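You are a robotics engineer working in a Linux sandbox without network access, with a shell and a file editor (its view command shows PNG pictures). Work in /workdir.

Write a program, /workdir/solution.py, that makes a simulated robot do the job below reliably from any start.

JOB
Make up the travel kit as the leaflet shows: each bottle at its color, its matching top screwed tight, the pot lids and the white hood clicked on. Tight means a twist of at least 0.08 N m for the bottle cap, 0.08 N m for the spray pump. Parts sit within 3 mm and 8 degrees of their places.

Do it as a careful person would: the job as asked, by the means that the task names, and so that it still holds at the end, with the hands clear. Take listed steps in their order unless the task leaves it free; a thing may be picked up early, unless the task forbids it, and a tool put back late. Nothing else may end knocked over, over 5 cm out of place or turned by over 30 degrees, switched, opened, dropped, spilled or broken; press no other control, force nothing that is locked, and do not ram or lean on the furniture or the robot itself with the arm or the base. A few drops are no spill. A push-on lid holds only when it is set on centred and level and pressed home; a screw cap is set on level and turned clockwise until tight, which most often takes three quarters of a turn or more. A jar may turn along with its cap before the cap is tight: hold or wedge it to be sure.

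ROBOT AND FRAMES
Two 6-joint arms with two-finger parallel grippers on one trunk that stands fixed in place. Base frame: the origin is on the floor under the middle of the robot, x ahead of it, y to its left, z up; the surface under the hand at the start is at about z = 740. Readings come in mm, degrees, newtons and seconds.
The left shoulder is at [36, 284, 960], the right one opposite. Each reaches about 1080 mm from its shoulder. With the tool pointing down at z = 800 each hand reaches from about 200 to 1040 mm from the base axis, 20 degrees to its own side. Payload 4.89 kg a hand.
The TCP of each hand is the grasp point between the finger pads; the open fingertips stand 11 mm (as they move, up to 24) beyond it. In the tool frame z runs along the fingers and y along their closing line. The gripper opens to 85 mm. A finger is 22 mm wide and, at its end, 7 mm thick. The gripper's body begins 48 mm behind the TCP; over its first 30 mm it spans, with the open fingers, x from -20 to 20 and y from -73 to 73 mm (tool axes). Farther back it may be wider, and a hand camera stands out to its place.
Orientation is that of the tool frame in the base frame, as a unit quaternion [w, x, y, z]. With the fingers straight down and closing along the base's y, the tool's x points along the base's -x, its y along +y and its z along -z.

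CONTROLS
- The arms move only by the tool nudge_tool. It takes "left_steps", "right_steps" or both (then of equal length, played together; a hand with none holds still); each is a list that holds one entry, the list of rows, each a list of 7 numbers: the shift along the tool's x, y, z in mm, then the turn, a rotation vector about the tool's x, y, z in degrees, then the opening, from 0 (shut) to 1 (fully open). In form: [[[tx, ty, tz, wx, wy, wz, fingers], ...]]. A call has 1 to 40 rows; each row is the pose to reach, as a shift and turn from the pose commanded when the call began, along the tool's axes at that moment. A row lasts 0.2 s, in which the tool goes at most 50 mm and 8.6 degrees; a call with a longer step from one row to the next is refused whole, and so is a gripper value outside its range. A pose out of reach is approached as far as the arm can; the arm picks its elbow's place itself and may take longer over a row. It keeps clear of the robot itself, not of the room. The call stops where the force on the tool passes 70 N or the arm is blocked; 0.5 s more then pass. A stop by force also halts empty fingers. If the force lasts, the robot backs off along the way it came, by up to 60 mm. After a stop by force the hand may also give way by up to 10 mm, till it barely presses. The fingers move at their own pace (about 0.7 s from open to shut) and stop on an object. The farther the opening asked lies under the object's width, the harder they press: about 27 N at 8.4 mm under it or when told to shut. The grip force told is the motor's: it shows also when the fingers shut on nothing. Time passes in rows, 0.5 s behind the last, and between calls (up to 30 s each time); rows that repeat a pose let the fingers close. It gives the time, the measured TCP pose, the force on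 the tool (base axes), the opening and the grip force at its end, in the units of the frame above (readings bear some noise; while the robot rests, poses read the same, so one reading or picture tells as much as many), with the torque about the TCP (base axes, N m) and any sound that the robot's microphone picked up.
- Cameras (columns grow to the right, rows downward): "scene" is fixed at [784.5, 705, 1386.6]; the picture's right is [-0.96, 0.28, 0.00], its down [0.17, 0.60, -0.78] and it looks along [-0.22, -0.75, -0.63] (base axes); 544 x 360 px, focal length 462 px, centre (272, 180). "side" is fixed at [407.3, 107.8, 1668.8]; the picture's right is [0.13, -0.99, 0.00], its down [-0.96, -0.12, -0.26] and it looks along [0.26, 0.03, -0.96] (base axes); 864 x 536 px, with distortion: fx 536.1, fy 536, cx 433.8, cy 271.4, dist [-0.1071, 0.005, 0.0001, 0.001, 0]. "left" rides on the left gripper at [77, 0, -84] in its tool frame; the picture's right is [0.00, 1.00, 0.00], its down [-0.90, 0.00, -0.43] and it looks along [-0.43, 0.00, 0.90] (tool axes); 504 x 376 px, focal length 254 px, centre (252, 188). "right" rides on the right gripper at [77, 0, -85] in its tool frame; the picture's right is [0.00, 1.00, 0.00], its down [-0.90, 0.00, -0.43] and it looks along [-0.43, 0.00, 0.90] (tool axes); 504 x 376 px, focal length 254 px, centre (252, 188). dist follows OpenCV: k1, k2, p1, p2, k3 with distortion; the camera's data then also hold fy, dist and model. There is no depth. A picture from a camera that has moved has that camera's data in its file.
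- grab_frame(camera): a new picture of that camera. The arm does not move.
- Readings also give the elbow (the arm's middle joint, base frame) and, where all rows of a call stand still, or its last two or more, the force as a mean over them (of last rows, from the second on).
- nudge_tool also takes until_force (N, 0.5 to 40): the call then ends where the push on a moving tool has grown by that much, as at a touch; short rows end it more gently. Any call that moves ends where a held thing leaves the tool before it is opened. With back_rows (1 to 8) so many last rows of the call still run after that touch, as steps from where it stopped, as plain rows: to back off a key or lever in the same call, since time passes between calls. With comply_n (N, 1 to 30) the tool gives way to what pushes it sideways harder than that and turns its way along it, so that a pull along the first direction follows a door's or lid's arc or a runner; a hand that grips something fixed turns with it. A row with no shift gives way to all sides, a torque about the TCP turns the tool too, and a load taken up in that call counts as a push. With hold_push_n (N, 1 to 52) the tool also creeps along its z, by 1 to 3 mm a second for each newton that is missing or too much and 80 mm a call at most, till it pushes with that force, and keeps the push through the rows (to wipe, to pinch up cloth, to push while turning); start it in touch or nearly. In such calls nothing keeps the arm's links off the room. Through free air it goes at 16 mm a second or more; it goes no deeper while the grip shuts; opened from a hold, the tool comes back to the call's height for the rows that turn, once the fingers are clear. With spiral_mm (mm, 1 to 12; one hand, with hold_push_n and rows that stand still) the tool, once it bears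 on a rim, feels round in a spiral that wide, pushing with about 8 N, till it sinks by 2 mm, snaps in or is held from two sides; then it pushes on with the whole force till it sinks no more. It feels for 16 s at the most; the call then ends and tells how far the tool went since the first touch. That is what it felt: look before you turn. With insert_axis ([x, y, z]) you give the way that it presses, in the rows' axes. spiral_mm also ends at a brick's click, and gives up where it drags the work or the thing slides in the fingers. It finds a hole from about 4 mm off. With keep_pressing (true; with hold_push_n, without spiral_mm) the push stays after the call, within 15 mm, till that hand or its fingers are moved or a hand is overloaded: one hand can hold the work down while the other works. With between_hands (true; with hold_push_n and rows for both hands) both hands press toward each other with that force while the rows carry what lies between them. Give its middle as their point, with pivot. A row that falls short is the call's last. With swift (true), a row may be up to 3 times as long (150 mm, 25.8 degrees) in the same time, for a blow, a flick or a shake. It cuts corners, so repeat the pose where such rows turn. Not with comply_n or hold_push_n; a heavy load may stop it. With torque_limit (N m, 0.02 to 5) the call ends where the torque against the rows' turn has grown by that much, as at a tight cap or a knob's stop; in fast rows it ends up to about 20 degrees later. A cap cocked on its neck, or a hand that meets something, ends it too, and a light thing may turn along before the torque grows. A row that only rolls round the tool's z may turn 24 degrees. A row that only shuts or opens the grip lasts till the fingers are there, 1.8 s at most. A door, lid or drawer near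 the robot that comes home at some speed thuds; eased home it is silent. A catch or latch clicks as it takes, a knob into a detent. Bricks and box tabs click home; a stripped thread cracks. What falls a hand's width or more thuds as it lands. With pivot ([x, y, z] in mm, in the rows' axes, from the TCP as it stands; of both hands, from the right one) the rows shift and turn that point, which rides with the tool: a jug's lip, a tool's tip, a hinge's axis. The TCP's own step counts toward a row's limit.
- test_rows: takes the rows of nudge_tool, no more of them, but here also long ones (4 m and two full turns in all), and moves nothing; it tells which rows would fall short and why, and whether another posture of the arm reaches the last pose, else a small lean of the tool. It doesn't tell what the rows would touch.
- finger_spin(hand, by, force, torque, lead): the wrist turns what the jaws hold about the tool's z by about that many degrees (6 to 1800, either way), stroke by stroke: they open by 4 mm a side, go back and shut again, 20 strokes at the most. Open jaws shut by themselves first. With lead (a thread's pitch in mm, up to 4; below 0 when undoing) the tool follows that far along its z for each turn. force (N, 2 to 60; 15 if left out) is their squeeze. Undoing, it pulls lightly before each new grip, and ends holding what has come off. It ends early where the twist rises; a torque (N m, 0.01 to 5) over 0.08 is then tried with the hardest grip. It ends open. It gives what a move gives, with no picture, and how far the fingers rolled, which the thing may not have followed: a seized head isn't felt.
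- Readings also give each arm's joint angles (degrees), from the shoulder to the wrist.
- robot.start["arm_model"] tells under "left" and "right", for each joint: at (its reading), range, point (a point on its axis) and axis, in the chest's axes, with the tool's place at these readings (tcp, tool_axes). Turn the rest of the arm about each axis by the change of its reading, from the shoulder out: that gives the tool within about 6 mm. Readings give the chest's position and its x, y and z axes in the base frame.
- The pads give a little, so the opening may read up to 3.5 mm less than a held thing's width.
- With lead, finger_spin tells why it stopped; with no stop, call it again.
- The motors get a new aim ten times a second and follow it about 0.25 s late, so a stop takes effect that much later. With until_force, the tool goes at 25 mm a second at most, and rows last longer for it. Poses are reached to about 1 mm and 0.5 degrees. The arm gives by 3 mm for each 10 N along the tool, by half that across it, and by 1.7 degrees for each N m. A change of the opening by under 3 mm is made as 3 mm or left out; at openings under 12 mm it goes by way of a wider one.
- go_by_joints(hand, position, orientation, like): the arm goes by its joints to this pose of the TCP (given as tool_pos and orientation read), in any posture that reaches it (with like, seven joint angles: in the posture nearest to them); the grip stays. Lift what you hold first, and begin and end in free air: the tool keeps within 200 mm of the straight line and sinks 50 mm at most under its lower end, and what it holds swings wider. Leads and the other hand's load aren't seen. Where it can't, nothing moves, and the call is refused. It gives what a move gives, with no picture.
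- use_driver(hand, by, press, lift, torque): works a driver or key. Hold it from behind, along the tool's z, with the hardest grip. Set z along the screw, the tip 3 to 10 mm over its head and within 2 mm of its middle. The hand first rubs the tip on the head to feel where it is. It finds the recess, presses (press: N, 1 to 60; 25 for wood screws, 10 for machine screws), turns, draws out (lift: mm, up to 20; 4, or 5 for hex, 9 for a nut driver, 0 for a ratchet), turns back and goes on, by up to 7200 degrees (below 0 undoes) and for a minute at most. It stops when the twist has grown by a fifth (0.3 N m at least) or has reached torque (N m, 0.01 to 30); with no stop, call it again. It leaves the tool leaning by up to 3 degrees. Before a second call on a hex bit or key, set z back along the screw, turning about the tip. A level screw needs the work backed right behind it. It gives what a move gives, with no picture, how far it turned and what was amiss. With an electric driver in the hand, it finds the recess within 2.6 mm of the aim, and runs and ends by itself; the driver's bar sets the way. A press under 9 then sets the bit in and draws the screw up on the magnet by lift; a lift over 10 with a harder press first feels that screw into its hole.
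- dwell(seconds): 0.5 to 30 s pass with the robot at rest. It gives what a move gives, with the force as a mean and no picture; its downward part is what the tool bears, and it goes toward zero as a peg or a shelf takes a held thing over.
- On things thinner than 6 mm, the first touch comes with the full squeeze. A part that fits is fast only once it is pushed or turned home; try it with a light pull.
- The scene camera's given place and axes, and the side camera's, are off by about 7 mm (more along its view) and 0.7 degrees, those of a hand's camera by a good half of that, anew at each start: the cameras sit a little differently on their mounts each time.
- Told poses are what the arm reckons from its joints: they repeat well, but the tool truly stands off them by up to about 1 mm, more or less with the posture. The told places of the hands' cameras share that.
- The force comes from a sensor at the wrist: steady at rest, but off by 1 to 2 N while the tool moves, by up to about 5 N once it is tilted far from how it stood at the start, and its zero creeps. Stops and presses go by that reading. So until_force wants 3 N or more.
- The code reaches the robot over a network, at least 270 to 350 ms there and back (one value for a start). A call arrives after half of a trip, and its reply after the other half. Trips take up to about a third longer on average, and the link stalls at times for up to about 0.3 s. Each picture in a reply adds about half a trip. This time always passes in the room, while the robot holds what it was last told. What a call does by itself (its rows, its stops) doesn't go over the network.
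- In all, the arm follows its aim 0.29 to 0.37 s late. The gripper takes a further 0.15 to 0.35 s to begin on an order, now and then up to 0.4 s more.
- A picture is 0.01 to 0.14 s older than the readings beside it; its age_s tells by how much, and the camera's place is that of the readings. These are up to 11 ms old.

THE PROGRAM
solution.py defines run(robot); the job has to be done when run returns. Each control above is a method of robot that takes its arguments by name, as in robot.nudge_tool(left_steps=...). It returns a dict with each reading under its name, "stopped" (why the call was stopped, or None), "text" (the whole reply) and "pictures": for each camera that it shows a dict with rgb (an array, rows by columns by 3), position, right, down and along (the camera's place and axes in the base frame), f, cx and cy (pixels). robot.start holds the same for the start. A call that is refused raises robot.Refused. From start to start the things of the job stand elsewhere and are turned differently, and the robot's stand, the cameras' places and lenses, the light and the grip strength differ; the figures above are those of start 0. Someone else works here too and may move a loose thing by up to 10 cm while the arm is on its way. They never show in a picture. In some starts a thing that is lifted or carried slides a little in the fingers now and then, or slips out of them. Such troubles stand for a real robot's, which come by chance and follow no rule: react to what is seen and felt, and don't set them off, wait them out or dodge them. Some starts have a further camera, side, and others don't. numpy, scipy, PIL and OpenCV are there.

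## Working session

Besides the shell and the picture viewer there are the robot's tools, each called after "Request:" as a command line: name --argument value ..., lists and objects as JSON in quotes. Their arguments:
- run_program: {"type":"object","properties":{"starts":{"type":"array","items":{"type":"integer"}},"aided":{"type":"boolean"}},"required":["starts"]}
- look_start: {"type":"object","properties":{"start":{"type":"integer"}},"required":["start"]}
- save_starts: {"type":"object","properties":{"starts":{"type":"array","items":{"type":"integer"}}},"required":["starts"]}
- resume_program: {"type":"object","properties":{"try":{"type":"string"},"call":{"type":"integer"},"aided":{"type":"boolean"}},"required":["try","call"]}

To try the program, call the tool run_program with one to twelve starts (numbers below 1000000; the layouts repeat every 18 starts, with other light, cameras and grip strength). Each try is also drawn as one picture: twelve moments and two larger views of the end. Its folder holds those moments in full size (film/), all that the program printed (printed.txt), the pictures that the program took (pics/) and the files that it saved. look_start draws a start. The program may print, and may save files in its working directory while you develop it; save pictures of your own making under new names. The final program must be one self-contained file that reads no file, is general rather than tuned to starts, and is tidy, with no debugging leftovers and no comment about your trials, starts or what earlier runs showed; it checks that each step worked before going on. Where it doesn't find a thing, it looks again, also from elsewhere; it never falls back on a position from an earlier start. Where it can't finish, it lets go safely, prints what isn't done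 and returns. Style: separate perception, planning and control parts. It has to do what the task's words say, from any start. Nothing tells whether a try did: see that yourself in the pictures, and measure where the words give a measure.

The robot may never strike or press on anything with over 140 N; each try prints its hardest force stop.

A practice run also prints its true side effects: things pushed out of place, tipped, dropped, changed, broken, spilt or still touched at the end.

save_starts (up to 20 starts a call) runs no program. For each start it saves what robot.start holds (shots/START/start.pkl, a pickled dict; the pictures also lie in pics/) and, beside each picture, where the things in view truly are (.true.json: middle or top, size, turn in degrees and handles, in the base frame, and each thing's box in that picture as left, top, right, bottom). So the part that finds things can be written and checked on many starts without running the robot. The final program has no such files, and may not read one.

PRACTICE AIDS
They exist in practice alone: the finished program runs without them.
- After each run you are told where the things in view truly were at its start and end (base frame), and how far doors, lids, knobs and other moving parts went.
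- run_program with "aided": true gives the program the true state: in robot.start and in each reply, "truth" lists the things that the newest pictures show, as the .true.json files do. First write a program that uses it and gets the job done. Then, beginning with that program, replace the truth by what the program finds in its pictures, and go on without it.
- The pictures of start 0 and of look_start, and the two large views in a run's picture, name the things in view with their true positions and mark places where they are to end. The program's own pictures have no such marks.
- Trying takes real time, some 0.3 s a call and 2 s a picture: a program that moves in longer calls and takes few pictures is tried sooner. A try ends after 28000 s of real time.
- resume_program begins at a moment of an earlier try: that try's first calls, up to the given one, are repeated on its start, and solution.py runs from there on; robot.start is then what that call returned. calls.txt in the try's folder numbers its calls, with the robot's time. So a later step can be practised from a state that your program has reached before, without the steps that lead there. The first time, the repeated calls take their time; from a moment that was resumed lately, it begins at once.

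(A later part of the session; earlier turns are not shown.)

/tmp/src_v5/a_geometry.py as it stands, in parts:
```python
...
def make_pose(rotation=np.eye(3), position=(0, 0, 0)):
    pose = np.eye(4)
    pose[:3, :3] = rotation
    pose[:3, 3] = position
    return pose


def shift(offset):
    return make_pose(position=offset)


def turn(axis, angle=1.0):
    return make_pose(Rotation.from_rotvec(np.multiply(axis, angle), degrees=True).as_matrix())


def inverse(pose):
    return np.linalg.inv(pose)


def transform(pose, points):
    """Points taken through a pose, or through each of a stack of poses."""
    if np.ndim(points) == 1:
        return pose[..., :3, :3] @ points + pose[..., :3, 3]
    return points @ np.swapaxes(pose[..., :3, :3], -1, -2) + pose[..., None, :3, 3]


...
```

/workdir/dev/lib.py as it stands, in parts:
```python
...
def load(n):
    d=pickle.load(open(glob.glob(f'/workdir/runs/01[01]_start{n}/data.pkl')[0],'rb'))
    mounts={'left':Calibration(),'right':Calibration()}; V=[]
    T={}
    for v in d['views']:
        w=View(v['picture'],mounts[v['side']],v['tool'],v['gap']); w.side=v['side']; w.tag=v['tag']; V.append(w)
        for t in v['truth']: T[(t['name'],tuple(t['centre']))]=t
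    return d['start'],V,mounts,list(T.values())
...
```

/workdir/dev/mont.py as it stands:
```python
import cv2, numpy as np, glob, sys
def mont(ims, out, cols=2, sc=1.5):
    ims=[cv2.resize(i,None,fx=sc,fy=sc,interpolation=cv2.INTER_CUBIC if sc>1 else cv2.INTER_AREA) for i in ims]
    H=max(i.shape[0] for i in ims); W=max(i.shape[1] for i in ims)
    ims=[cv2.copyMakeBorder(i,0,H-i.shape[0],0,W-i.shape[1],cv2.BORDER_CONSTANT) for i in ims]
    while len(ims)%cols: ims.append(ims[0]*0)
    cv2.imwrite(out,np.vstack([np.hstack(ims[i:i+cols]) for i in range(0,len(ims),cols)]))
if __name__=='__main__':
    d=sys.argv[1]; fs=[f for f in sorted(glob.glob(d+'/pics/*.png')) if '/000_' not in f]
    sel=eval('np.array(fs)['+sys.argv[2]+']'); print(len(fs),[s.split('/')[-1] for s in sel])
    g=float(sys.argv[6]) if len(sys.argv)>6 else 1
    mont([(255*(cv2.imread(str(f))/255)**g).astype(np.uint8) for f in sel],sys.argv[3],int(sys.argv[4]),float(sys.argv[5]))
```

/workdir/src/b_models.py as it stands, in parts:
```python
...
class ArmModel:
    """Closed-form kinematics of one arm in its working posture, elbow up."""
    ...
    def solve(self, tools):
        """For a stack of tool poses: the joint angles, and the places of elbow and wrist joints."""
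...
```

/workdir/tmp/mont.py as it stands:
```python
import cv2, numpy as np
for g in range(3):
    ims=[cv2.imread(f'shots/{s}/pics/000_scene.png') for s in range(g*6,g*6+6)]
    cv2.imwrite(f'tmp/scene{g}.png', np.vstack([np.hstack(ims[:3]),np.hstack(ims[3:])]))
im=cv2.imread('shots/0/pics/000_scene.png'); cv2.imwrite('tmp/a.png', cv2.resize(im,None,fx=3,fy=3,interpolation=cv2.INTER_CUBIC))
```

Request:
run_program --starts '[142,143,144,145,146,147,148,149,150,151,152,153]' --aided true

```text
start 142: the program ran to its end; ended at 904 s after 335 calls; force stops 0; side effects: none; picture: runs/032_start142/film.png
truly, at the start (base frame, mm): square shampoo bottle middle [775.0, 66.0, 779.0], turned -137.0 degrees; square lotion bottle middle [622.0, 96.0, 779.0], turned 26.0 degrees; square spray bottle middle [694.0, 14.0, 779.0], turned -127.0 degrees; little pot middle [686.0, 217.0, 753.0], turned 77.0 degrees; little pot middle [580.0, 144.0, 753.0], turned 12.0 degrees; little funnel middle [534.0, 47.0, 762.0], turned 165.0 degrees; bottle cap middle [394.0, -117.0, 748.0], turned -39.0 degrees; bottle cap middle [496.0, 107.0, 748.0], turned 74.0 degrees; spray pump middle [460.0, -159.0, 753.0], turned -68.0 degrees; pump hood middle [525.0, -183.0, 752.0], turned 106.0 degrees; pot lid middle [370.0, 15.0, 746.0], turned 52.0 degrees; pot lid middle [409.0, -39.0, 746.0], turned 93.0 degrees; travel kit leaflet middle [717.0, -181.0, 873.0], turned -135.0 degrees; filter cap middle [877.0, 272.0, 884.0], turned -70.0 degrees; lint basket middle [877.0, 272.0, 883.0], turned -135.0 degrees; kit caddy middle [578.0, -42.0, 754.0], turned -135.0 degrees
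truly, at the end (base frame, mm): square shampoo bottle middle [633.0, -20.0, 785.0], turned 45.0 degrees; square lotion bottle middle [595.0, -58.0, 785.0], turned -134.0 degrees; square spray bottle middle [557.0, -97.0, 785.0], turned 44.0 degrees; little pot middle [518.0, -57.0, 771.0], turned -92.0 degrees; little pot middle [594.0, 20.0, 771.0], turned 34.0 degrees; little funnel middle [556.0, -18.0, 775.0], turned 173.0 degrees; bottle cap middle [633.0, -20.0, 821.0], turned 92.0 degrees; bottle cap middle [595.0, -58.0, 821.0], turned 116.0 degrees; spray pump middle [557.0, -97.0, 804.0], turned -2.0 degrees; pump hood middle [557.0, -97.0, 842.0], turned 60.0 degrees; pot lid middle [518.0, -57.0, 784.0], turned 35.0 degrees; pot lid middle [594.0, 20.0, 784.0], turned -30.0 degrees
pot: stopped in row 12 (left hand): the held thing left the tool
The travel kit is made up.
cpu 34

start 143: the program ran to its end; ended at 856 s after 322 calls; force stops 0; side effects: none; picture: runs/032_start143/film.png
truly, at the start (base frame, mm): square shampoo bottle middle [802.0, 38.0, 779.0], turned -119.0 degrees; square lotion bottle middle [680.0, 83.0, 779.0], turned 54.0 degrees; square spray bottle middle [737.0, 23.0, 779.0], turned -145.0 degrees; little pot middle [654.0, 150.0, 753.0], turned 144.0 degrees; little pot middle [544.0, 110.0, 753.0], turned -138.0 degrees; little funnel middle [568.0, 34.0, 762.0], turned 144.0 degrees; bottle cap middle [452.0, -220.0, 748.0], turned 50.0 degrees; bottle cap middle [520.0, -152.0, 748.0], turned 112.0 degrees; spray pump middle [411.0, -100.0, 753.0], turned -52.0 degrees; pump hood middle [546.0, -191.0, 752.0], turned -130.0 degrees; pot lid middle [463.0, -20.0, 746.0], turned 2.0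 degrees; pot lid middle [364.0, -36.0, 746.0], turned -5.0 degrees; filter cap middle [912.0, 236.0, 884.0], turned -70.0 degrees; lint basket middle [912.0, 236.0, 883.0], turned -135.0 degrees; travel kit leaflet middle [752.0, -216.0, 873.0], turned -135.0 degrees; scrap tray middle [841.0, 123.0, 753.0], turned -135.0 degrees
truly, at the end (base frame, mm): square shampoo bottle middle [668.0, -56.0, 785.0], turned -45.0 degrees; square lotion bottle middle [630.0, -94.0, 785.0], turned 134.0 degrees; square spray bottle middle [592.0, -133.0, 785.0], turned 45.0 degrees; little pot middle [552.0, -93.0, 771.0], turned -33.0 degrees; little pot middle [629.0, -17.0, 771.0], turned 112.0 degrees; little funnel middle [590.0, -55.0, 775.0], turned 64.0 degrees; bottle cap middle [668.0, -56.0, 821.0], turned -169.0 degrees; bottle cap middle [630.0, -94.0, 821.0], turned -140.0 degrees; spray pump middle [592.0, -133.0, 804.0], turned 163.0 degrees; pump hood middle [592.0, -133.0, 842.0], turned -39.0 degrees; pot lid middle [629.0, -17.0, 785.0], turned 130.0 degrees; pot lid middle [552.0, -93.0, 785.0], turned -60.0 degrees
hood: the hood is not where it was
The travel kit is made up.
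cpu 34

start 144: the program ran to its end; ended at 834 s after 304 calls; force stops 0; side effects: none; picture: runs/032_start144/film.png
truly, at the start (base frame, mm): square shampoo bottle middle [862.0, 121.0, 779.0], turned 35.0 degrees; square lotion bottle middle [717.0, 163.0, 779.0], turned -59.0 degrees; square spray bottle middle [789.0, 64.0, 779.0], turned -79.0 degrees; little pot middle [773.0, 253.0, 753.0], turned -65.0 degrees; little pot middle [567.0, 43.0, 753.0], turned -25.0 degrees; little funnel middle [544.0, 120.0, 762.0], turned -131.0 degrees; bottle cap middle [622.0, -139.0, 748.0], turned -104.0 degrees; bottle cap middle [575.0, -83.0, 748.0], turned -58.0 degrees; spray pump middle [619.0, 137.0, 753.0], turned -151.0 degrees; pump hood middle [508.0, -16.0, 752.0], turned -100.0 degrees; pot lid middle [499.0, 70.0, 746.0], turned 73.0 degrees; pot lid middle [425.0, -3.0, 746.0], turned 73.0 degrees; travel kit leaflet middle [823.0, -145.0, 873.0], turned -135.0 degrees; filter cap middle [983.0, 307.0, 884.0], turned -70.0 degrees; kit caddy middle [684.0, -6.0, 754.0], turned -135.0 degrees; scrap tray middle [912.0, 194.0, 753.0], turned -135.0 degrees
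truly, at the end (base frame, mm): square shampoo bottle middle [740.0, 14.0, 785.0], turned -135.0 degrees; square lotion bottle middle [702.0, -24.0, 785.0], turned 133.0 degrees; square spray bottle middle [664.0, -62.0, 785.0], turned 134.0 degrees; little pot middle [624.0, -22.0, 771.0], turned 119.0 degrees; little pot middle [702.0, 54.0, 771.0], turned 177.0 degrees; little funnel middle [662.0, 16.0, 775.0], turned 166.0 degrees; bottle cap middle [740.0, 14.0, 821.0], turned -9.0 degrees; bottle cap middle [702.0, -24.0, 821.0], turned 45.0 degrees; spray pump middle [664.0, -62.0, 804.0], turned 122.0 degrees; pump hood middle [664.0, -62.0, 842.0], turned 106.0 degrees; pot lid middle [702.0, 54.0, 784.0], turned 4.0 degrees; pot lid middle [624.0, -22.0, 784.0], turned -34.0 degrees
The travel kit is made up.
cpu 28

start 145: the program ran to its end; ended at 852 s after 305 calls; force stops 0; side effects: none; picture: runs/032_start145/film.png
truly, at the start (base frame, mm): square shampoo bottle middle [918.0, 63.0, 779.0], turned -129.0 degrees; square lotion bottle middle [757.0, 114.0, 779.0], turned 53.0 degrees; square spray bottle middle [819.0, 42.0, 779.0], turned 82.0 degrees; little pot middle [709.0, 213.0, 753.0], turned -104.0 degrees; little pot middle [647.0, 133.0, 753.0], turned -57.0 degrees; little funnel middle [793.0, 168.0, 762.0], turned 160.0 degrees; bottle cap middle [534.0, -126.0, 748.0], turned -167.0 degrees; bottle cap middle [698.0, 86.0, 748.0], turned 137.0 degrees; spray pump middle [512.0, -67.0, 753.0], turned -40.0 degrees; pump hood middle [582.0, -82.0, 752.0], turned 148.0 degrees; pot lid middle [602.0, 25.0, 746.0], turned -146.0 degrees; pot lid middle [508.0, 17.0, 746.0], turned 84.0 degrees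; travel kit leaflet middle [858.0, -181.0, 873.0], turned -135.0 degrees; kit caddy middle [719.0, -42.0, 754.0], turned -135.0 degrees
truly, at the end (base frame, mm): square shampoo bottle middle [776.0, -22.0, 785.0], turned -136.0 degrees; square lotion bottle middle [737.0, -59.0, 785.0], turned 45.0 degrees; square spray bottle middle [698.0, -98.0, 785.0], turned 43.0 degrees; little pot middle [658.0, -59.0, 771.0], turned 111.0 degrees; little pot middle [736.0, 17.0, 771.0], turned 175.0 degrees; little funnel middle [698.0, -20.0, 775.0], turned 85.0 degrees; bottle cap middle [776.0, -22.0, 821.0], turned 39.0 degrees; bottle cap middle [737.0, -59.0, 821.0], turned 152.0 degrees; spray pump middle [698.0, -98.0, 804.0], turned 86.0 degrees; pump hood middle [698.0, -98.0, 842.0], turned -102.0 degrees; pot lid middle [736.0, 17.0, 784.0], turned 169.0 degrees; pot lid middle [658.0, -59.0, 784.0], turned 50.0 degrees
The travel kit is made up.
cpu 31

start 146: the program ran to its end; ended at 938 s after 347 calls; force stops 0; side effects: none; picture: runs/032_start146/film.png
truly, at the start (base frame, mm): square shampoo bottle middle [744.0, 256.0, 779.0], turned -21.0 degrees; square lotion bottle middle [830.0, 202.0, 779.0], turned 17.0 degrees; square spray bottle middle [778.0, 142.0, 779.0], turned -154.0 degrees; little pot middle [664.0, 285.0, 753.0], turned 44.0 degrees; little pot middle [647.0, 208.0, 753.0], turned -155.0 degrees; little funnel middle [775.0, 315.0, 762.0], turned 123.0 degrees; bottle cap middle [620.0, 140.0, 748.0], turned 116.0 degrees; bottle cap middle [462.0, 78.0, 748.0], turned 150.0 degrees; spray pump middle [554.0, 206.0, 753.0], turned 141.0 degrees; pump hood middle [623.0, -62.0, 752.0],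 turned 165.0 degrees; pot lid middle [549.0, 119.0, 746.0], turned 122.0 degrees; pot lid middle [529.0, 32.0, 746.0], turned -110.0 degrees; travel kit leaflet middle [823.0, -75.0, 873.0], turned -135.0 degrees; kit caddy middle [684.0, 64.0, 754.0], turned -135.0 degrees
truly, at the end (base frame, mm): square shampoo bottle middle [740.0, 86.0, 785.0], turned -45.0 degrees; square lotion bottle middle [701.0, 47.0, 785.0], turned -45.0 degrees; square spray bottle middle [663.0, 9.0, 785.0], turned 45.0 degrees; little pot middle [624.0, 49.0, 771.0], turned 135.0 degrees; little pot middle [700.0, 126.0, 771.0], turned 65.0 degrees; little funnel middle [661.0, 87.0, 775.0], turned -29.0 degrees; bottle cap middle [740.0, 86.0, 821.0], turned -53.0 degrees; bottle cap middle [701.0, 47.0, 821.0], turned 102.0 degrees; spray pump middle [663.0, 9.0, 804.0], turned 142.0 degrees; pump hood middle [663.0, 9.0, 842.0], turned -80.0 degrees; pot lid middle [700.0, 126.0, 784.0], turned -4.0 degrees; pot lid middle [624.0, 49.0, 784.0], turned 4.0 degrees
Setting up: stopped in row 14 (right hand): the arm was blocked
pot: the pot is not where it was
The travel kit is made up.
cpu 50

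start 147: the program ran to its end; ended at 1004 s after 370 calls; force stops 0; side effects: none; picture: runs/032_start147/film.png
truly, at the start (base frame, mm): square shampoo bottle middle [831.0, 3.0, 779.0], turned -140.0 degrees; square lotion bottle middle [670.0, 67.0, 779.0], turned -152.0 degrees; square spray bottle middle [751.0, -31.0, 779.0], turned -143.0 degrees; little pot middle [598.0, 2.0, 753.0], turned -132.0 degrees; little pot middle [565.0, 59.0, 753.0], turned 168.0 degrees; little funnel middle [786.0, 162.0, 762.0], turned 66.0 degrees; bottle cap middle [506.0, -5.0, 748.0], turned 90.0 degrees; bottle cap middle [590.0, -228.0, 748.0], turned -33.0 degrees; spray pump middle [544.0, -288.0, 788.0], turned -135.0 degrees; pump hood middle [526.0, -216.0, 752.0], turned -142.0 degrees; pot lid middle [532.0, -61.0, 746.0], turned 45.0 degrees; pot lid middle [474.0, -145.0, 746.0], turned 111.0 degrees; travel kit leaflet middle [788.0, -252.0, 873.0], turned -135.0 degrees; kit caddy middle [648.0, -112.0, 754.0], turned -135.0 degrees; filter cap middle [948.0, 201.0, 884.0], turned -70.0 degrees; lint basket middle [948.0, 201.0, 883.0], turned -135.0 degrees
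truly, at the end (base frame, mm): square shampoo bottle middle [705.0, -93.0, 785.0], turned -135.0 degrees; square lotion bottle middle [667.0, -131.0, 785.0], turned -45.0 degrees; square spray bottle middle [629.0, -169.0, 785.0], turned -135.0 degrees; little pot middle [665.0, -54.0, 771.0], turned 32.0 degrees; little pot middle [588.0, -130.0, 771.0], turned -3.0 degrees; little funnel middle [627.0, -92.0, 775.0], turned 40.0 degrees; bottle cap middle [705.0, -93.0, 821.0], turned -66.0 degrees; bottle cap middle [667.0, -131.0, 821.0], turned 53.0 degrees; spray pump middle [629.0, -169.0, 804.0], turned -166.0 degrees; pump hood middle [629.0, -169.0, 842.0], turned 109.0 degrees; pot lid middle [665.0, -54.0, 784.0], turned -105.0 degrees; pot lid middle [588.0, -130.0, 784.0], turned -16.0 degrees
spray pump: no spray pump is in sight
funnel: stopped in row 7 (left hand): the held thing left the tool
The travel kit is made up.
cpu 52

start 148: the program ran to its end; ended at 884 s after 335 calls; force stops 0; side effects: none; picture: runs/032_start148/film.png
truly, at the start (base frame, mm): square shampoo bottle middle [745.0, 85.0, 779.0], turned -107.0 degrees; square lotion bottle middle [627.0, 91.0, 779.0], turned -110.0 degrees; square spray bottle middle [697.0, 13.0, 779.0], turned 63.0 degrees; little pot middle [628.0, 179.0, 753.0], turned -46.0 degrees; little pot middle [547.0, 138.0, 753.0], turned 178.0 degrees; little funnel middle [688.0, 243.0, 762.0], turned -145.0 degrees; bottle cap middle [426.0, -15.0, 748.0], turned -42.0 degrees; bottle cap middle [499.0, 41.0, 748.0], turned 65.0 degrees; spray pump middle [506.0, -185.0, 753.0], turned -164.0 degrees; pump hood middle [445.0, -160.0, 752.0], turned -2.0 degrees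; pot lid middle [355.0, -48.0, 746.0], turned 146.0 degrees; pot lid middle [444.0, -85.0, 746.0], turned -47.0 degrees; travel kit leaflet middle [717.0, -181.0, 873.0], turned -135.0 degrees; kit caddy middle [578.0, -42.0, 754.0], turned -135.0 degrees; filter cap middle [877.0, 272.0, 884.0], turned -70.0 degrees; scrap tray middle [806.0, 158.0, 753.0], turned -135.0 degrees
truly, at the end (base frame, mm): square shampoo bottle middle [634.0, -22.0, 785.0], turned -136.0 degrees; square lotion bottle middle [595.0, -60.0, 785.0], turned -136.0 degrees; square spray bottle middle [557.0, -98.0, 785.0], turned 43.0 degrees; little pot middle [518.0, -58.0, 771.0], turned -168.0 degrees; little pot middle [595.0, 18.0, 771.0], turned 63.0 degrees; little funnel middle [555.0, -19.0, 775.0], turned -118.0 degrees; bottle cap middle [634.0, -22.0, 821.0], turned 78.0 degrees; bottle cap middle [595.0, -60.0, 821.0], turned -79.0 degrees; spray pump middle [557.0, -98.0, 804.0], turned 110.0 degrees; pump hood middle [557.0, -98.0, 842.0], turned 35.0 degrees; pot lid middle [518.0, -58.0, 784.0], turned 54.0 degrees; pot lid middle [595.0, 18.0, 784.0], turned 49.0 degrees
pot: the pot is not where it was
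The travel kit is made up.
cpu 33

start 149: the program ran to its end; ended at 842 s after 317 calls; force stops 0; side effects: none; picture: runs/032_start149/film.png
truly, at the start (base frame, mm): square shampoo bottle middle [776.0, 138.0, 779.0], turned -131.0 degrees; square lotion bottle middle [641.0, 148.0, 779.0], turned 178.0 degrees; square spray bottle middle [689.0, 86.0, 779.0], turned -140.0 degrees; little pot middle [578.0, 292.0, 753.0], turned 126.0 degrees; little pot middle [587.0, 190.0, 753.0], turned 75.0 degrees; little funnel middle [715.0, 173.0, 762.0], turned -25.0 degrees; bottle cap middle [346.0, -2.0, 748.0], turned -14.0 degrees; bottle cap middle [486.0, 119.0, 748.0], turned -60.0 degrees; spray pump middle [473.0, -146.0, 788.0], turned -135.0 degrees; pump hood middle [538.0, -109.0, 752.0], turned -129.0 degrees; pot lid middle [408.0, 52.0, 746.0], turned -159.0 degrees; pot lid middle [454.0, -46.0, 746.0], turned -139.0 degrees; travel kit leaflet middle [717.0, -110.0, 873.0], turned -135.0 degrees; kit caddy middle [578.0, 29.0, 754.0], turned -135.0 degrees; filter cap middle [877.0, 342.0, 884.0], turned -70.0 degrees; lint basket middle [877.0, 342.0, 883.0], turned -135.0 degrees
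truly, at the end (base frame, mm): square shampoo bottle middle [634.0, 49.0, 785.0], turned 136.0 degrees; square lotion bottle middle [595.0, 10.0, 785.0], turned 134.0 degrees; square spray bottle middle [557.0, -28.0, 785.0], turned -137.0 degrees; little pot middle [518.0, 12.0, 771.0], turned 3.0 degrees; little pot middle [595.0, 88.0, 771.0], turned -54.0 degrees; little funnel middle [556.0, 50.0, 775.0], turned 23.0 degrees; bottle cap middle [634.0, 49.0, 821.0], turned -152.0 degrees; bottle cap middle [595.0, 10.0, 821.0], turned 173.0 degrees; spray pump middle [557.0, -28.0, 804.0], turned 148.0 degrees; pump hood middle [557.0, -28.0, 842.0], turned -145.0 degrees; pot lid middle [595.0, 87.0, 785.0], turned 79.0 degrees; pot lid middle [518.0, 12.0, 785.0], turned 104.0 degrees
pot: the pot is not where it was
The travel kit is made up.
cpu 33

start 150: the program ran to its end; ended at 1029 s after 372 calls; force stops 0; side effects: none; picture: runs/032_start150/film.png
truly, at the start (base frame, mm): square shampoo bottle middle [892.0, 65.0, 779.0], turned -135.0 degrees; square lotion bottle middle [779.0, 71.0, 779.0], turned -128.0 degrees; square spray bottle middle [830.0, 34.0, 779.0], turned 119.0 degrees; little pot middle [732.0, 185.0, 753.0], turned -27.0 degrees; little pot middle [671.0, 110.0, 753.0], turned 72.0 degrees; little funnel middle [804.0, 210.0, 762.0], turned -108.0 degrees; bottle cap middle [598.0, 89.0, 748.0], turned -159.0 degrees; bottle cap middle [624.0, 25.0, 748.0], turned -4.0 degrees; spray pump middle [614.0, -217.0, 788.0], turned -135.0 degrees; pump hood middle [587.0, -45.0, 752.0], turned 104.0 degrees; pot lid middle [519.0, -11.0, 746.0], turned 75.0 degrees; pot lid middle [539.0, -116.0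, 746.0], turned -169.0 degrees; filter cap middle [1018.0, 272.0, 884.0], turned -70.0 degrees; lint basket middle [1018.0, 272.0, 883.0], turned -135.0 degrees; kit caddy middle [719.0, -42.0, 754.0], turned -135.0 degrees; travel kit leaflet middle [858.0, -181.0, 873.0], turned -135.0 degrees
truly, at the end (base frame, mm): square shampoo bottle middle [775.0, -23.0, 785.0], turned 45.0 degrees; square lotion bottle middle [737.0, -60.0, 785.0], turned 135.0 degrees; square spray bottle middle [699.0, -99.0, 785.0], turned 135.0 degrees; little pot middle [659.0, -60.0, 771.0], turned 93.0 degrees; little pot middle [736.0, 17.0, 771.0], turned -62.0 degrees; little funnel middle [697.0, -21.0, 775.0], turned -52.0 degrees; bottle cap middle [775.0, -23.0, 821.0], turned 100.0 degrees; bottle cap middle [737.0, -60.0, 821.0], turned -149.0 degrees; spray pump middle [699.0, -99.0, 804.0], turned 139.0 degrees; pump hood middle [699.0, -99.0, 842.0], turned -77.0 degrees; pot lid middle [736.0, 17.0, 784.0], turned 3.0 degrees; pot lid middle [659.0, -60.0, 784.0], turned -104.0 degrees
hood: stopped in row 5 (left hand): the held thing left the tool
The travel kit is made up.
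cpu 41

start 151: the program ran to its end; ended at 877 s after 316 calls; force stops 0; side effects: none; picture: runs/032_start151/film.png
truly, at the start (base frame, mm): square shampoo bottle middle [839.0, 30.0, 779.0], turned -119.0 degrees; square lotion bottle middle [759.0, 20.0, 779.0], turned -126.0 degrees; square spray bottle middle [805.0, -35.0, 779.0], turned -131.0 degrees; little pot middle [661.0, 86.0, 753.0], turned 180.0 degrees; little pot middle [614.0, 14.0, 753.0], turned -71.0 degrees; little funnel middle [779.0, 214.0, 762.0], turned 12.0 degrees; bottle cap middle [563.0, -158.0, 748.0], turned -132.0 degrees; bottle cap middle [541.0, 43.0, 748.0], turned 92.0 degrees; spray pump middle [579.0, -252.0, 788.0], turned -135.0 degrees; pump hood middle [538.0, -200.0, 752.0], turned -139.0 degrees; pot lid middle [516.0, -107.0, 746.0], turned 66.0 degrees; pot lid middle [446.0, -41.0, 746.0], turned -13.0 degrees; filter cap middle [983.0, 236.0, 884.0], turned -70.0 degrees; travel kit leaflet middle [823.0, -216.0, 873.0], turned -135.0 degrees; lint basket middle [983.0, 236.0, 883.0], turned -135.0 degrees; kit caddy middle [684.0, -77.0, 754.0], turned -135.0 degrees
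truly, at the end (base frame, mm): square shampoo bottle middle [739.0, -57.0, 785.0], turned 46.0 degrees; square lotion bottle middle [701.0, -95.0, 785.0], turned -46.0 degrees; square spray bottle middle [663.0, -133.0, 785.0], turned -136.0 degrees; little pot middle [623.0, -94.0, 771.0], turned 25.0 degrees; little pot middle [699.0, -18.0, 771.0], turned 123.0 degrees; little funnel middle [661.0, -56.0, 775.0], turned -99.0 degrees; bottle cap middle [739.0, -57.0, 821.0], turned 103.0 degrees; bottle cap middle [701.0, -95.0, 821.0], turned -33.0 degrees; spray pump middle [663.0, -133.0, 804.0], turned 159.0 degrees; pump hood middle [663.0, -133.0, 842.0], turned 37.0 degrees; pot lid middle [699.0, -18.0, 784.0], turned -69.0 degrees; pot lid middle [623.0, -94.0, 784.0], turned -77.0 degrees
The travel kit is made up.
cpu 30

start 152: the program ran to its end; ended at 871 s after 331 calls; force stops 0; side effects: none; picture: runs/032_start152/film.png
truly, at the start (base frame, mm): square shampoo bottle middle [840.0, 112.0, 779.0], turned -151.0 degrees; square lotion bottle middle [776.0, 42.0, 779.0], turned -171.0 degrees; square spray bottle middle [858.0, -53.0, 779.0], turned -134.0 degrees; little pot middle [764.0, 124.0, 753.0], turned -146.0 degrees; little pot middle [660.0, 31.0, 753.0], turned 64.0 degrees; little funnel middle [693.0, 96.0, 762.0], turned 154.0 degrees; bottle cap middle [454.0, -112.0, 748.0], turned -50.0 degrees; bottle cap middle [870.0, 14.0, 748.0], turned 99.0 degrees; spray pump middle [597.0, -27.0, 753.0], turned 141.0 degrees; pump hood middle [631.0, -199.0, 752.0], turned 15.0 degrees; pot lid middle [527.0, -64.0, 746.0], turned 65.0 degrees; pot lid middle [506.0, -140.0, 746.0], turned 71.0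 degrees; travel kit leaflet middle [858.0, -252.0, 873.0], turned -135.0 degrees; kit caddy middle [719.0, -112.0, 754.0], turned -135.0 degrees; filter cap middle [1018.0, 201.0, 884.0], turned -70.0 degrees; lint basket middle [1018.0, 201.0, 883.0], turned -135.0 degrees
truly, at the end (base frame, mm): square shampoo bottle middle [775.0, -92.0, 785.0], turned -45.0 degrees; square lotion bottle middle [736.0, -130.0, 785.0], turned 135.0 degrees; square spray bottle middle [698.0, -168.0, 785.0], turned -135.0 degrees; little pot middle [658.0, -129.0, 771.0], turned -36.0 degrees; little pot middle [735.0, -53.0, 771.0], turned -169.0 degrees; little funnel middle [696.0, -90.0, 775.0], turned 112.0 degrees; bottle cap middle [775.0, -92.0, 821.0], turned 146.0 degrees; bottle cap middle [736.0, -130.0, 821.0], turned -82.0 degrees; spray pump middle [698.0, -168.0, 804.0], turned 120.0 degrees; pump hood middle [698.0, -168.0, 842.0], turned -77.0 degrees; pot lid middle [735.0, -53.0, 785.0], turned -90.0 degrees; pot lid middle [658.0, -129.0, 784.0], turned -15.0 degrees
funnel: the funnel is not where it was
The travel kit is made up.
cpu 35

start 153: the program ran to its end; ended at 863 s after 324 calls; force stops 0; side effects: none; picture: runs/032_start153/film.png
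truly, at the start (base frame, mm): square shampoo bottle middle [838.0, 136.0, 779.0], turned -131.0 degrees; square lotion bottle middle [787.0, 103.0, 779.0], turned -140.0 degrees; square spray bottle middle [817.0, 56.0, 779.0], turned -127.0 degrees; little pot middle [677.0, 130.0, 753.0], turned -179.0 degrees; little pot middle [592.0, 161.0, 753.0], turned -69.0 degrees; little funnel middle [741.0, 200.0, 762.0], turned 155.0 degrees; bottle cap middle [540.0, 14.0, 748.0], turned -73.0 degrees; bottle cap middle [504.0, 52.0, 748.0], turned 17.0 degrees; spray pump middle [566.0, -62.0, 753.0], turned 179.0 degrees; pump hood middle [617.0, -121.0, 752.0], turned -148.0 degrees; pot lid middle [582.0, 70.0, 746.0], turned -170.0 degrees; pot lid middle [450.0, -16.0, 746.0], turned 23.0 degrees; travel kit leaflet middle [813.0, -140.0, 873.0], turned -136.0 degrees; kit caddy middle [684.0, -6.0, 754.0], turned -135.0 degrees; filter cap middle [983.0, 307.0, 884.0], turned -70.0 degrees; scrap tray middle [912.0, 194.0, 753.0], turned -135.0 degrees
truly, at the end (base frame, mm): square shampoo bottle middle [741.0, 14.0, 785.0], turned -45.0 degrees; square lotion bottle middle [702.0, -24.0, 785.0], turned -44.0 degrees; square spray bottle middle [664.0, -62.0, 785.0], turned 43.0 degrees; little pot middle [701.0, 54.0, 771.0], turned -154.0 degrees; little pot middle [624.0, -22.0, 771.0], turned 116.0 degrees; little funnel middle [663.0, 16.0, 775.0], turned -166.0 degrees; bottle cap middle [741.0, 14.0, 821.0], turned 144.0 degrees; bottle cap middle [702.0, -24.0, 821.0], turned 76.0 degrees; spray pump middle [664.0, -62.0, 804.0], turned 128.0 degrees; pump hood middle [664.0, -62.0, 842.0], turned 117.0 degrees; pot lid middle [701.0, 54.0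, 785.0], turned 54.0 degrees; pot lid middle [624.0, -22.0, 784.0], turned -83.0 degrees
The travel kit is made up.
cpu 38
```

```bash
cd /workdir; head -14 runs/032_start146/log.txt | cut -c1-260; echo; grep -n -E "survey|TRUTH|SETBACK" runs/032_start147/log.txt | cut -c1-420; cat > tmp/b146.py <<'E'
exec(open('/workdir/dev/lib.py').read())
st,rec=pickle.load(open('/workdir/runs/032_start146/rec.pkl','rb'))[:2]
print([l for l in st['text'].split('\n') if l.startswith(('left','right'))])
for i,(k,kw,o) in enumerate(rec[:22]):
    if k=='nudge_tool':
        h='left' if 'left_steps' in kw else 'right'
        print(i+1,h,len(kw[h+'_steps'][0]),'t',o['time'],np.array(o[h+'_tool_pos']),np.array(o[h+'_joint angles']),'F',o[h+'_wrist_force'],'elbow',o[h+'_elbow'],o['stopped'])
    else: print(i+1,k,kw)
E
python3 tmp/b146.py
```

```text
[5 9]     nudge_tool ['the right forearm leant on something, up to 29 N', 'stopped in row 14 (right hand): the arm was blocked; the commanded pose is now the measured one']
[5 9] SETBACK stopped in row 14 (right hand): the arm was blocked
[22 42]   feel 5 False above goal [ 0.4  0.  -0.3] F [-0.5  0.8  0.5]
[25 50]   feel 5 False above goal [-0.2  0.2 -0.2] F [0.  0.3 0.9]
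[26 50] cal 1 e0.86 c1.00 s5.9 [682.7  66.1 740. ] [ 3.  -2.1  1.7]
[43 96]   feel 5 False above goal [-0.3 -0.3 -0.4] F [ 0.5 -0.3  0.7]
[46 104]   feel 5 False above goal [ 0.1 -0.7 -0.6] F [ 0.  -0.7  0.3]
[47 104] cal 0 e0.75 c0.99 s6.0 [683.2  65.  740. ] [ 3.9 -2.6  1.3]
[59 126] survey 12s 6 3 yellow bottle [-201.    6.   39.] t0 0.55; pink bottle [-122.   12.   39.] t0 0.52; spray pump [  -8. -191.   13.] t90 0.68; funnel [-242. -113.   22.] t0 0.64; pot lid [132. -87.   6.] t0 0.78; pot lid [  57. -134.    6.] t0 0.74; teal
[59 126] TRUTH square shampoo bottle true [-178.  -92.   39.] t0; got (([ 86., -53.,   0.]), 0) | (spray pump t90 ok)
[75 181] survey 5s 12 3 yellow bottle [-201.    6.   39.] t0 0.56; pink bottle [-122.   12.   39.] t0 0.53; spray pump [  -9. -191.   13.] t90 0.63; funnel [-242. -113.   22.] t0 0.65; pot lid [132. -87.   6.] t0 0.75; pot lid [  57. -134.    6.] t0 0.71; teal
[75 181] TRUTH square shampoo bottle true [-178.  -92.   39.] t0; got (([ 86., -53.,   0.]), 0) | (spray pump t90 ok)
[75 181] survey 5s 12 3 yellow bottle [-201.    6.   39.] t0 0.56; pink bottle [-122.   12.   39.] t0 0.53; spray pump [  -9. -191.   13.] t90 0.63; funnel [-242. -113.   22.] t0 0.66; pot lid [132. -87.   6.] t0 0.75; pot lid [  57. -134.    6.] t0 0.71; teal
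[75 181] TRUTH (spray pump t90 ok)

7:[58 134] survey 9s 6 2 teal bottle [-211.   48.   39.] t0 0.59; yellow bottle [-142. -111.   39.] t0 0.62; pink bottle [-130.   16.   39.] t0 0.57; funnel [-291.  -97.   22.] t0 0.70; pot lid [  46. -118.    6.] t0 0.81; pot lid [ 146. -100.    6.] t0 0.81; teal cap [  25. -176.    8.] t0 0.83; yellow cap [123.  41.   8.] t0 0.80; pot [ -62. -180.   13.] t0 0.70; pot [ -45. -116.   13.] t0 0.69; hood [160. -13.  12
8:[58 134] TRUTH spray pump true [198.  51.  48.] t0; got None
9:[74 187] survey 3s 12 2 teal bottle [-211.   48.   39.] t0 0.61; yellow bottle [-142. -112.   39.] t0 0.60; pink bottle [-130.   15.   39.] t0 0.58; funnel [-291.  -97.   22.] t0 0.70; pot lid [  46. -118.    6.] t0 0.81; pot lid [ 146. -100.    6.] t0 0.82; teal cap [  25. -176.    8.] t0 0.79; yellow cap [123.  41.   8.] t0 0.81; pot [ -62. -180.   13.] t0 0.68; pot [ -45. -116.   13.] t0 0.69; hood [160. -13.  1
10:[74 187] TRUTH spray pump true [198.  51.  48.] t0; got None
11:[74 187] survey 3s 12 2 teal bottle [-211.   48.   39.] t0 0.61; yellow bottle [-142. -112.   39.] t0 0.60; pink bottle [-130.   15.   39.] t0 0.58; funnel [-291.  -97.   22.] t0 0.70; pot lid [  46. -118.    6.] t0 0.81; pot lid [ 146. -100.    6.] t0 0.82; teal cap [  25. -176.    8.] t0 0.79; yellow cap [123.  41.   8.] t0 0.81; pot [ -62. -180.   13.] t0 0.68; pot [ -45. -116.   13.] t0 0.69; hood [160. -13.  
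12:[74 187] TRUTH spray pump true [198.  51.  48.] t0; got None
88:[173 522] SETBACK no spray pump is in sight
89:[186 545] survey 0s 6 3 funnel [-290.  -97.   22.] t0 0.72; pot lid [  46. -118.    6.] t0 0.86; pot lid [147. -98.   6.] t0 0.84; pot [ -61. -180.   13.] t0 0.71; pot [ -44. -116.   14.] t0 0.72; hood [160. -11.  12.] t0 0.71; spray pump [198.  53.  48.] t0 0.70 MISSING []
183:[325 890] SETBACK stopped in row 7 (left hand): the held thing left the tool
184:[343 928] survey 0s 6 3 funnel [-267.  -91.   22.] t0 0.72 MISSING []
['left_tool_pos: [464.5, 389.8, 995.6]', 'left_orientation: [0.001, 0.001, 1.0, 0.001]', 'left_wrist_force: [0.0, 0.0, 0.0]', 'left_torque: [0.0, 0.0, 0.0]', 'left_finger_gap: 85.3', 'left_gripper_force: 0.1', 'left_joint angles: [-15.0, -11.4, 0.0, 122.2, 110.9, 90.1, -15.1]', 'left_elbow: [-20.2, 391.0, 1376.7]', 'right_tool_pos: [552.9, -92.5, 1085.1]', 'right_orientation: [0.0, 0.0, 1.0, 0.0]', 'right_wrist_force: [0.0, 0.0, 0.0]', 'right_torque: [0.0, 0.0, 0.0]', 'right_finger_gap: 85.3', 'right_gripper_force: 0.0', 'right_joint angles: [20.5, 11.9, 0.0, 85.3, 97.1, 90.0, 20.5]', 'right_elbow: [139.1, -383.1, 1376.1]']
1 grab_frame {'camera': 'scene'}
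2 grab_frame {'camera': 'left'}
3 grab_frame {'camera': 'right'}
4 left 10 t 4.8 [ 349.4  420.1 1150.2] [-27.5 -32.6   0.  111.7  79.3  90.1 -27.7] F [0.2, -0.3, 0.3] elbow [-140.0, 307.9, 1318.1] None
5 right 14 t 8.6 [741.1   1.8 880.2] [15.7 53.5  0.  49.8 90.3 68.8 57.8] F [-0.3, 0.2, 0.7] elbow [387.1, -320.9, 1212.9] stopped in row 14 (right hand): the arm was blocked; the commanded pose is now the measured one
6 grab_frame {'camera': 'scene'}
7 grab_frame {'camera': 'left'}
8 grab_frame {'camera': 'right'}
9 right 4 t 12.2 [741.    2.5 878.4] [15.7 53.4  0.  50.3 91.  68.7 58.3] F [-0.5, 0.4, 0.3] elbow [387.1, -320.9, 1212.9] None
10 grab_frame {'camera': 'right'}
11 right 10 t 15.7 [669.   74.2 883.9] [ 35.7  46.2   0.   66.6 116.6 111.2  79.9] F [0.1, 1.0, -0.5] elbow [305.0, -235.0, 1254.0] None
12 grab_frame {'camera': 'right'}
13 right 16 t 20.3 [721.2  78.9 880.3] [ 28.7  62.8   0.   29.7  81.   93.3 -15.9] F [-0.5, 0.7, 0.3] elbow [387.9, -232.1, 1153.9] None
14 grab_frame {'camera': 'right'}
15 right 18 t 25.4 [778.9 119.2 910.8] [25.  67.7  0.  18.2 84.8 77.9 84.7] F [-0.3, 0.5, -0.1] elbow [412.9, -247.0, 1121.1] None
16 grab_frame {'camera': 'right'}
17 right 14 t 29.7 [663.8  21.7 880.4] [ 24.4  36.4   0.   85.1 132.9  85.7 159.5] F [0.2, 0.7, -0.1] elbow [287.1, -309.1, 1302.1] None
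18 grab_frame {'camera': 'right'}
19 right 16 t 34.4 [617.1 -44.3 910.4] [ 18.6  30.7   0.   84.9 110.1  79.3  63. ] F [0.2, 1.0, 0.0] elbow [263.1, -344.1, 1325.0] None
20 grab_frame {'camera': 'right'}
21 right 9 t 38.3 [703.1  45.6 867.5] [ 26.2  47.8   0.   62.5 110.3  89.9  71. ] F [-0.7, 0.4, 0.0] elbow [340.0, -275.0, 1244.9] None
22 right 13 t 41.9 [703.5  45.8 804.7] [ 26.2  51.6   0.   65.3 116.9  89.9  71. ] F [-0.5, 0.8, 0.5] elbow [356.1, -267.1, 1223.9] None
```

```bash
cd /workdir; grep -l "leant" runs/*/log.txt runs/*/calls.txt 2>/dev/null | head; ls runs/032_start146/pics | head -14; cat runs/032_start146/pics/000_scene.json; echo; cat runs/032_start146/pics/000_side.json; python3 - <<'E'
import cv2,glob,numpy as np
fs=sorted(glob.glob('/workdir/runs/032_start146/pics/*.png'))[:10]
print([f.split('/')[-1] for f in fs])
sc=[f for f in fs if 'scene' in f or 'side' in f]
ims=[cv2.resize(cv2.imread(f),(700,460)) for f in (sc[0],sc[-1])]
o=[cv2.resize(cv2.imread(f),(700,460)) for f in ([f for f in fs if 'side' in f]+[f for f in fs if 'left' in f][-1:]+[f for f in fs if 'right' in f][-1:])[:2]]
cv2.imwrite('/workdir/tmp/m.png',np.vstack([np.hstack(ims),np.hstack(o)]))
E
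```

```text
runs/030_start128/log.txt
runs/030_start131/log.txt
runs/032_start146/log.txt
runs/032_start149/log.txt
000_left.json
000_left.png
000_right.json
000_right.png
000_scene.json
000_scene.png
000_side.json
000_side.png
001_scene.json
001_scene.png
002_left.json
002_left.png
003_right.json
003_right.png
{"position": [767.6, 637.1, 1553.3], "right": [-0.9414, 0.3373, 0.0], "down": [0.2613, 0.7293, -0.6323], "along": [-0.2133, -0.5953, -0.7747], "f": 419.3, "cx": 272.0, "cy": 180.0, "age_s": 0.034}
{"position": [402.5, 179.3, 1687.7], "right": [-0.0248, -0.9997, 0.0], "down": [-0.9546, 0.0237, -0.297], "along": [0.2969, -0.0074, -0.9549], "f": 668.5, "cx": 433.8, "cy": 271.4, "fy": 668.4, "dist": [-0.1071, 0.005, 0.0001, 0.001, 0], "model": "radial", "age_s": 0.049}['000_left.png', '000_right.png', '000_scene.png', '000_side.png', '001_scene.png', '002_left.png', '003_right.png', '007_scene.png', '008_left.png', '009_right.png']
```

View /workdir/tmp/m.png

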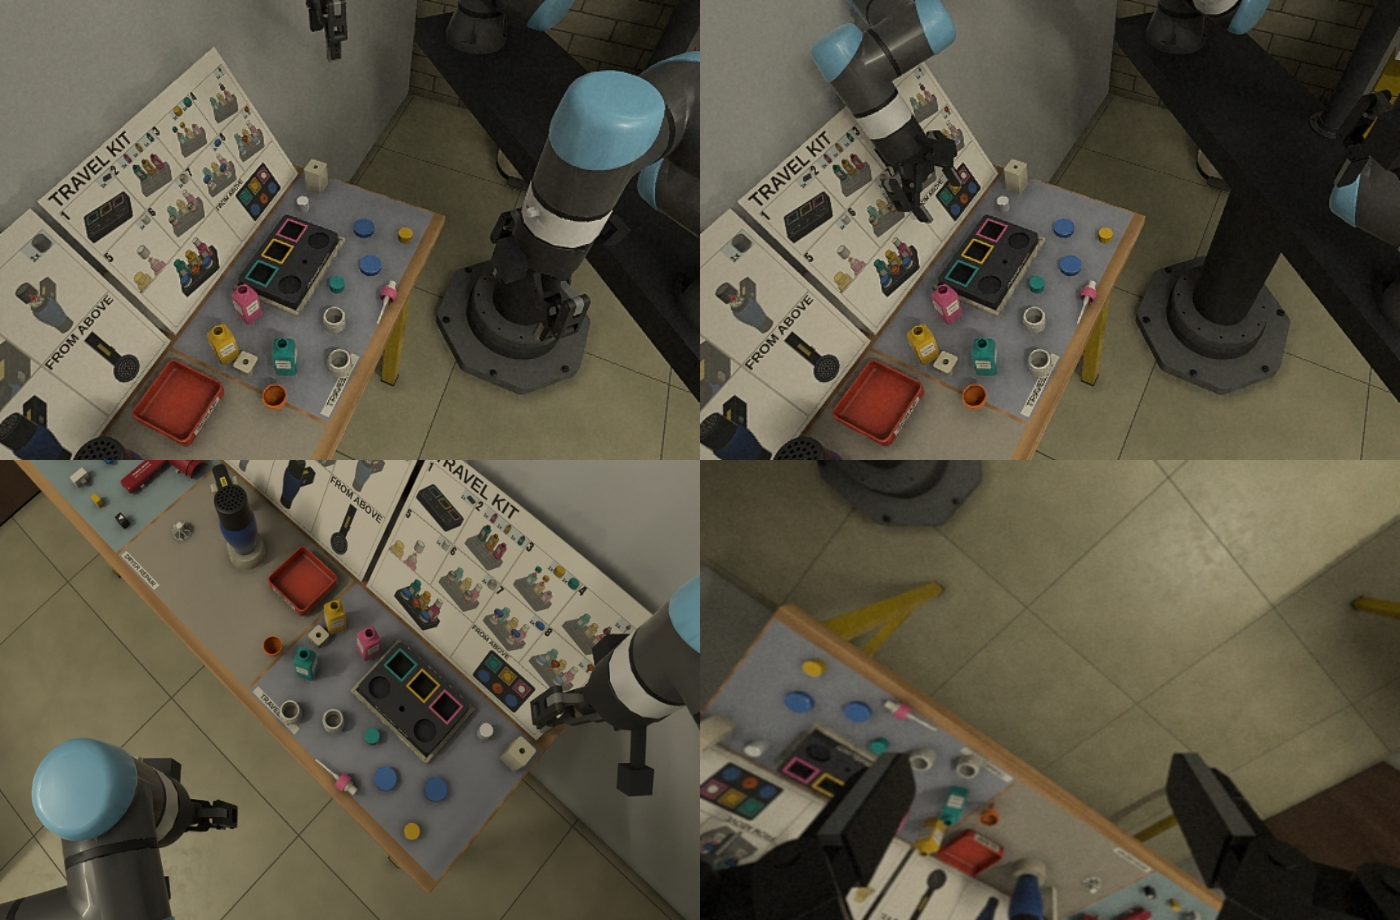

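```bash
cd /workdir; grep -H "leant" runs/*/log.txt | cut -c1-200; cat > tmp/lean.py <<'E'
exec(open('/workdir/dev/lib.py').read())
import re,os
def tool_of(o,h):
    w,x,y,z=o[f'{h}_orientation']; return make_pose(Rotation.from_quat([x,y,z,w]).as_matrix(),o[f'{h}_tool_pos'])
def rows_of(prev,kw,h):
    return np.array([prev@shift(r[:3])@turn(r[3:6]) for r in kw[h+'_steps'][0]])
if __name__=='__main__':
  for n in sys.argv[1:]:
    st,rec=pickle.load(open(f'/workdir/runs/{n}/rec.pkl','rb'))[:2]; F_=pickle.load(open(f'/workdir/runs/{n}/cal.pkl','rb'))['caddy']
    last={h:tool_of(st,h) for h in('left','right')}
    for i,(k,kw,o) in enumerate(rec):
        if k=='nudge_tool' and 'leant' in o['text']:
            h='left' if 'left_steps' in kw else 'right'; m=ArmModel(h,st); T=rows_of(last[h],kw,h)
            ang,J=m.solve(T); J=transform(inverse(F_),J.reshape(-1,3)).reshape(-1,4,3)
            print(n,i+1,[l for l in o['text'].split('\n') if 'leant' in l],'caddy',F_[:3,3])
            for t,j in list(zip(T,J))[::2]: print('   tool',transform(inverse(F_),t[:3,3]).round(),'elbow',j[0].round(),'fore',j[1].round(),'knuck',j[2].round(),'wrist',j[3].round())
        for h in last:
            if f'{h}_tool_pos' in o: last[h]=tool_of(o,h)
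E
python3 tmp/lean.py 030_start128 030_start131 032_start146 032_start149
```

```text
runs/030_start128/log.txt:[5 9]     nudge_tool ['the right forearm leant on something, up to 9 N']
runs/030_start128/log.txt:[7 13]     nudge_tool ['the right forearm leant on something, up to 8 N']
runs/030_start131/log.txt:[5 9]     nudge_tool ['the right forearm leant on something, up to 10 N']
runs/030_start131/log.txt:[7 13]     nudge_tool ['the right forearm leant on something, up to 16 N']
runs/032_start146/log.txt:[5 9]     nudge_tool ['the right forearm leant on something, up to 29 N', 'stopped in row 14 (right hand): the arm was blocked; the commanded pose is now the measured one']
runs/032_start149/log.txt:[7 12]     nudge_tool ['the right forearm leant on something, up to 5 N']
030_start128 5 ['the right forearm leant on something, up to 9 N'] caddy [683.37  64.15 739.77]
   tool [245.  46. 295.] elbow [728. -69. 641.] fore [397. 114. 537.] knuck [333.  -3. 537.] wrist [245.  45. 537.]
   tool [222.  50. 281.] elbow [703. -55. 635.] fore [374. 127. 525.] knuck [310.  10. 525.] wrist [222.  59. 523.]
   tool [176.  56. 252.] elbow [655. -27. 619.] fore [328. 153. 498.] knuck [263.  36. 498.] wrist [176.  85. 493.]
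   tool [130.  63. 224.] elbow [607.  -1. 595.] fore [282. 180. 471.] knuck [217.  62. 471.] wrist [130. 111. 461.]
   tool [ 84.  70. 195.] elbow [562.  24. 562.] fore [236. 205. 442.] knuck [171.  88. 442.] wrist [ 84. 136. 428.]
   tool [ 38.  77. 167.] elbow [519.  48. 519.] fore [189. 231. 412.] knuck [124. 114. 412.] wrist [ 38. 162. 394.]
   tool [ -8.  84. 138.] elbow [477.  71. 462.] fore [142. 256. 380.] knuck [ 77. 139. 380.] wrist [ -8. 186. 358.]
030_start128 7 ['the right forearm leant on something, up to 8 N'] caddy [683.37  64.15 739.77]
   tool [ -8.  82. 139.] elbow [477.  70. 462.] fore [141. 255. 381.] knuck [ 76. 137. 381.] wrist [ -9. 184. 358.]
   tool [ -8.  68. 140.] elbow [480.  51. 478.] fore [139. 220. 384.] knuck [ 79. 100. 384.] wrist [ -9. 144. 369.]
   tool [ -8.  39. 141.] elbow [483.  16. 499.] fore [133. 149. 385.] knuck [ 85.  24. 385.] wrist [ -8.  60. 382.]
   tool [ -8.  11. 142.] elbow [481. -18. 508.] fore [123.  78. 377.] knuck [ 89. -51. 377.] wrist [ -8. -25. 381.]
   tool [ -7. -18. 143.] elbow [472. -49. 506.] fore [113.   8. 361.] knuck [  91. -124.  361.] wrist [  -7. -109.  367.]
030_start131 5 ['the right forearm leant on something, up to 10 N'] caddy [576.64  29.41 738.92]
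   tool [118.  80. 348.] elbow [616. -15. 639.] fore [266. 156. 590.] knuck [208.  36. 590.] wrist [118.  80. 590.]
   tool [105.  80. 325.] elbow [599.  -6. 636.] fore [254. 167. 569.] knuck [194.  47. 569.] wrist [105.  92. 566.]
   tool [ 79.  82. 278.] elbow [565.  14. 625.] fore [229. 190. 525.] knuck [167.  71. 525.] wrist [ 79. 117. 518.]
   tool [ 52.  84. 232.] elbow [529.  36. 608.] fore [204. 212. 479.] knuck [140.  94. 479.] wrist [ 52. 142. 467.]
   tool [ 26.  85. 186.] elbow [492.  59. 586.] fore [178. 235. 431.] knuck [112. 118. 431.] wrist [ 26. 166. 414.]
   tool [  0.  87. 139.] elbow [456.  83. 556.] fore [151. 257. 381.] knuck [ 85. 141. 381.] wrist [  0. 189. 359.]
030_start131 7 ['the right forearm leant on something, up to 16 N'] caddy [576.64  29.41 738.92]
   tool [ -0.  85. 140.] elbow [455.  83. 555.] fore [150. 257. 381.] knuck [ 84. 140. 381.] wrist [ -1. 189. 359.]
   tool [ -0.  71. 140.] elbow [459.  66. 564.] fore [148. 223. 385.] knuck [ 88. 103. 385.] wrist [ -1. 148. 370.]
   tool [ -0.  42. 141.] elbow [462.  35. 575.] fore [140. 154. 386.] knuck [ 93.  29. 386.] wrist [ -0.  64. 383.]
   tool [ -0.  14. 143.] elbow [457.   6. 577.] fore [128.  85. 379.] knuck [ 97. -45. 379.] wrist [ -0. -22. 382.]
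   tool [  0. -15. 144.] elbow [444. -21. 572.] fore [114.  16. 364.] knuck [  99. -117.  364.] wrist [   0. -105.  368.]
032_start146 5 ['the right forearm leant on something, up to 29 N'] caddy [683.23  65.01 739.95]
   tool [204.  19. 345.] elbow [704. -61. 636.] fore [350. 100. 587.] knuck [295. -22. 587.] wrist [203.  19. 587.]
   tool [185.  25. 326.] elbow [683. -50. 630.] fore [333. 114. 570.] knuck [276.  -7. 570.] wrist [185.  35. 568.]
   tool [148.  38. 289.] elbow [641. -27. 614.] fore [297. 143. 534.] knuck [238.  22. 534.] wrist [148.  67. 529.]
   tool [112.  50. 251.] elbow [600.  -3. 592.] fore [261. 171. 498.] knuck [200.  52. 498.] wrist [112.  98. 488.]
   tool [ 75.  62. 214.] elbow [559.  22. 561.] fore [225. 200. 459.] knuck [162.  82. 460.] wrist [ 75. 129. 446.]
   tool [ 38.  75. 176.] elbow [521.  47. 521.] fore [189. 229. 420.] knuck [124. 112. 420.] wrist [ 38. 159. 403.]
   tool [  1.  87. 138.] elbow [484.  71. 471.] fore [152. 258. 380.] knuck [ 86. 141. 380.] wrist [  1. 189. 358.]
032_start149 7 ['the right forearm leant on something, up to 5 N'] caddy [576.75  29.36 738.82]
   tool [ -4.  87. 140.] elbow [454.  83. 554.] fore [147. 257. 381.] knuck [ 81. 140. 381.] wrist [ -3. 188. 359.]
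   tool [ -4.  72. 140.] elbow [457.  66. 563.] fore [145. 223. 384.] knuck [ 85. 103. 384.] wrist [ -4. 147. 370.]
   tool [ -4.  43. 141.] elbow [459.  35. 573.] fore [136. 154. 385.] knuck [ 90.  29. 385.] wrist [ -4.  63. 383.]
   tool [ -4.  14. 143.] elbow [454.   7. 575.] fore [124.  85. 378.] knuck [ 93. -45. 378.] wrist [ -4. -22. 382.]
   tool [ -4. -15. 144.] elbow [442. -20. 570.] fore [110.  17. 364.] knuck [  95. -117.  364.] wrist [  -4. -105.  368.]
```

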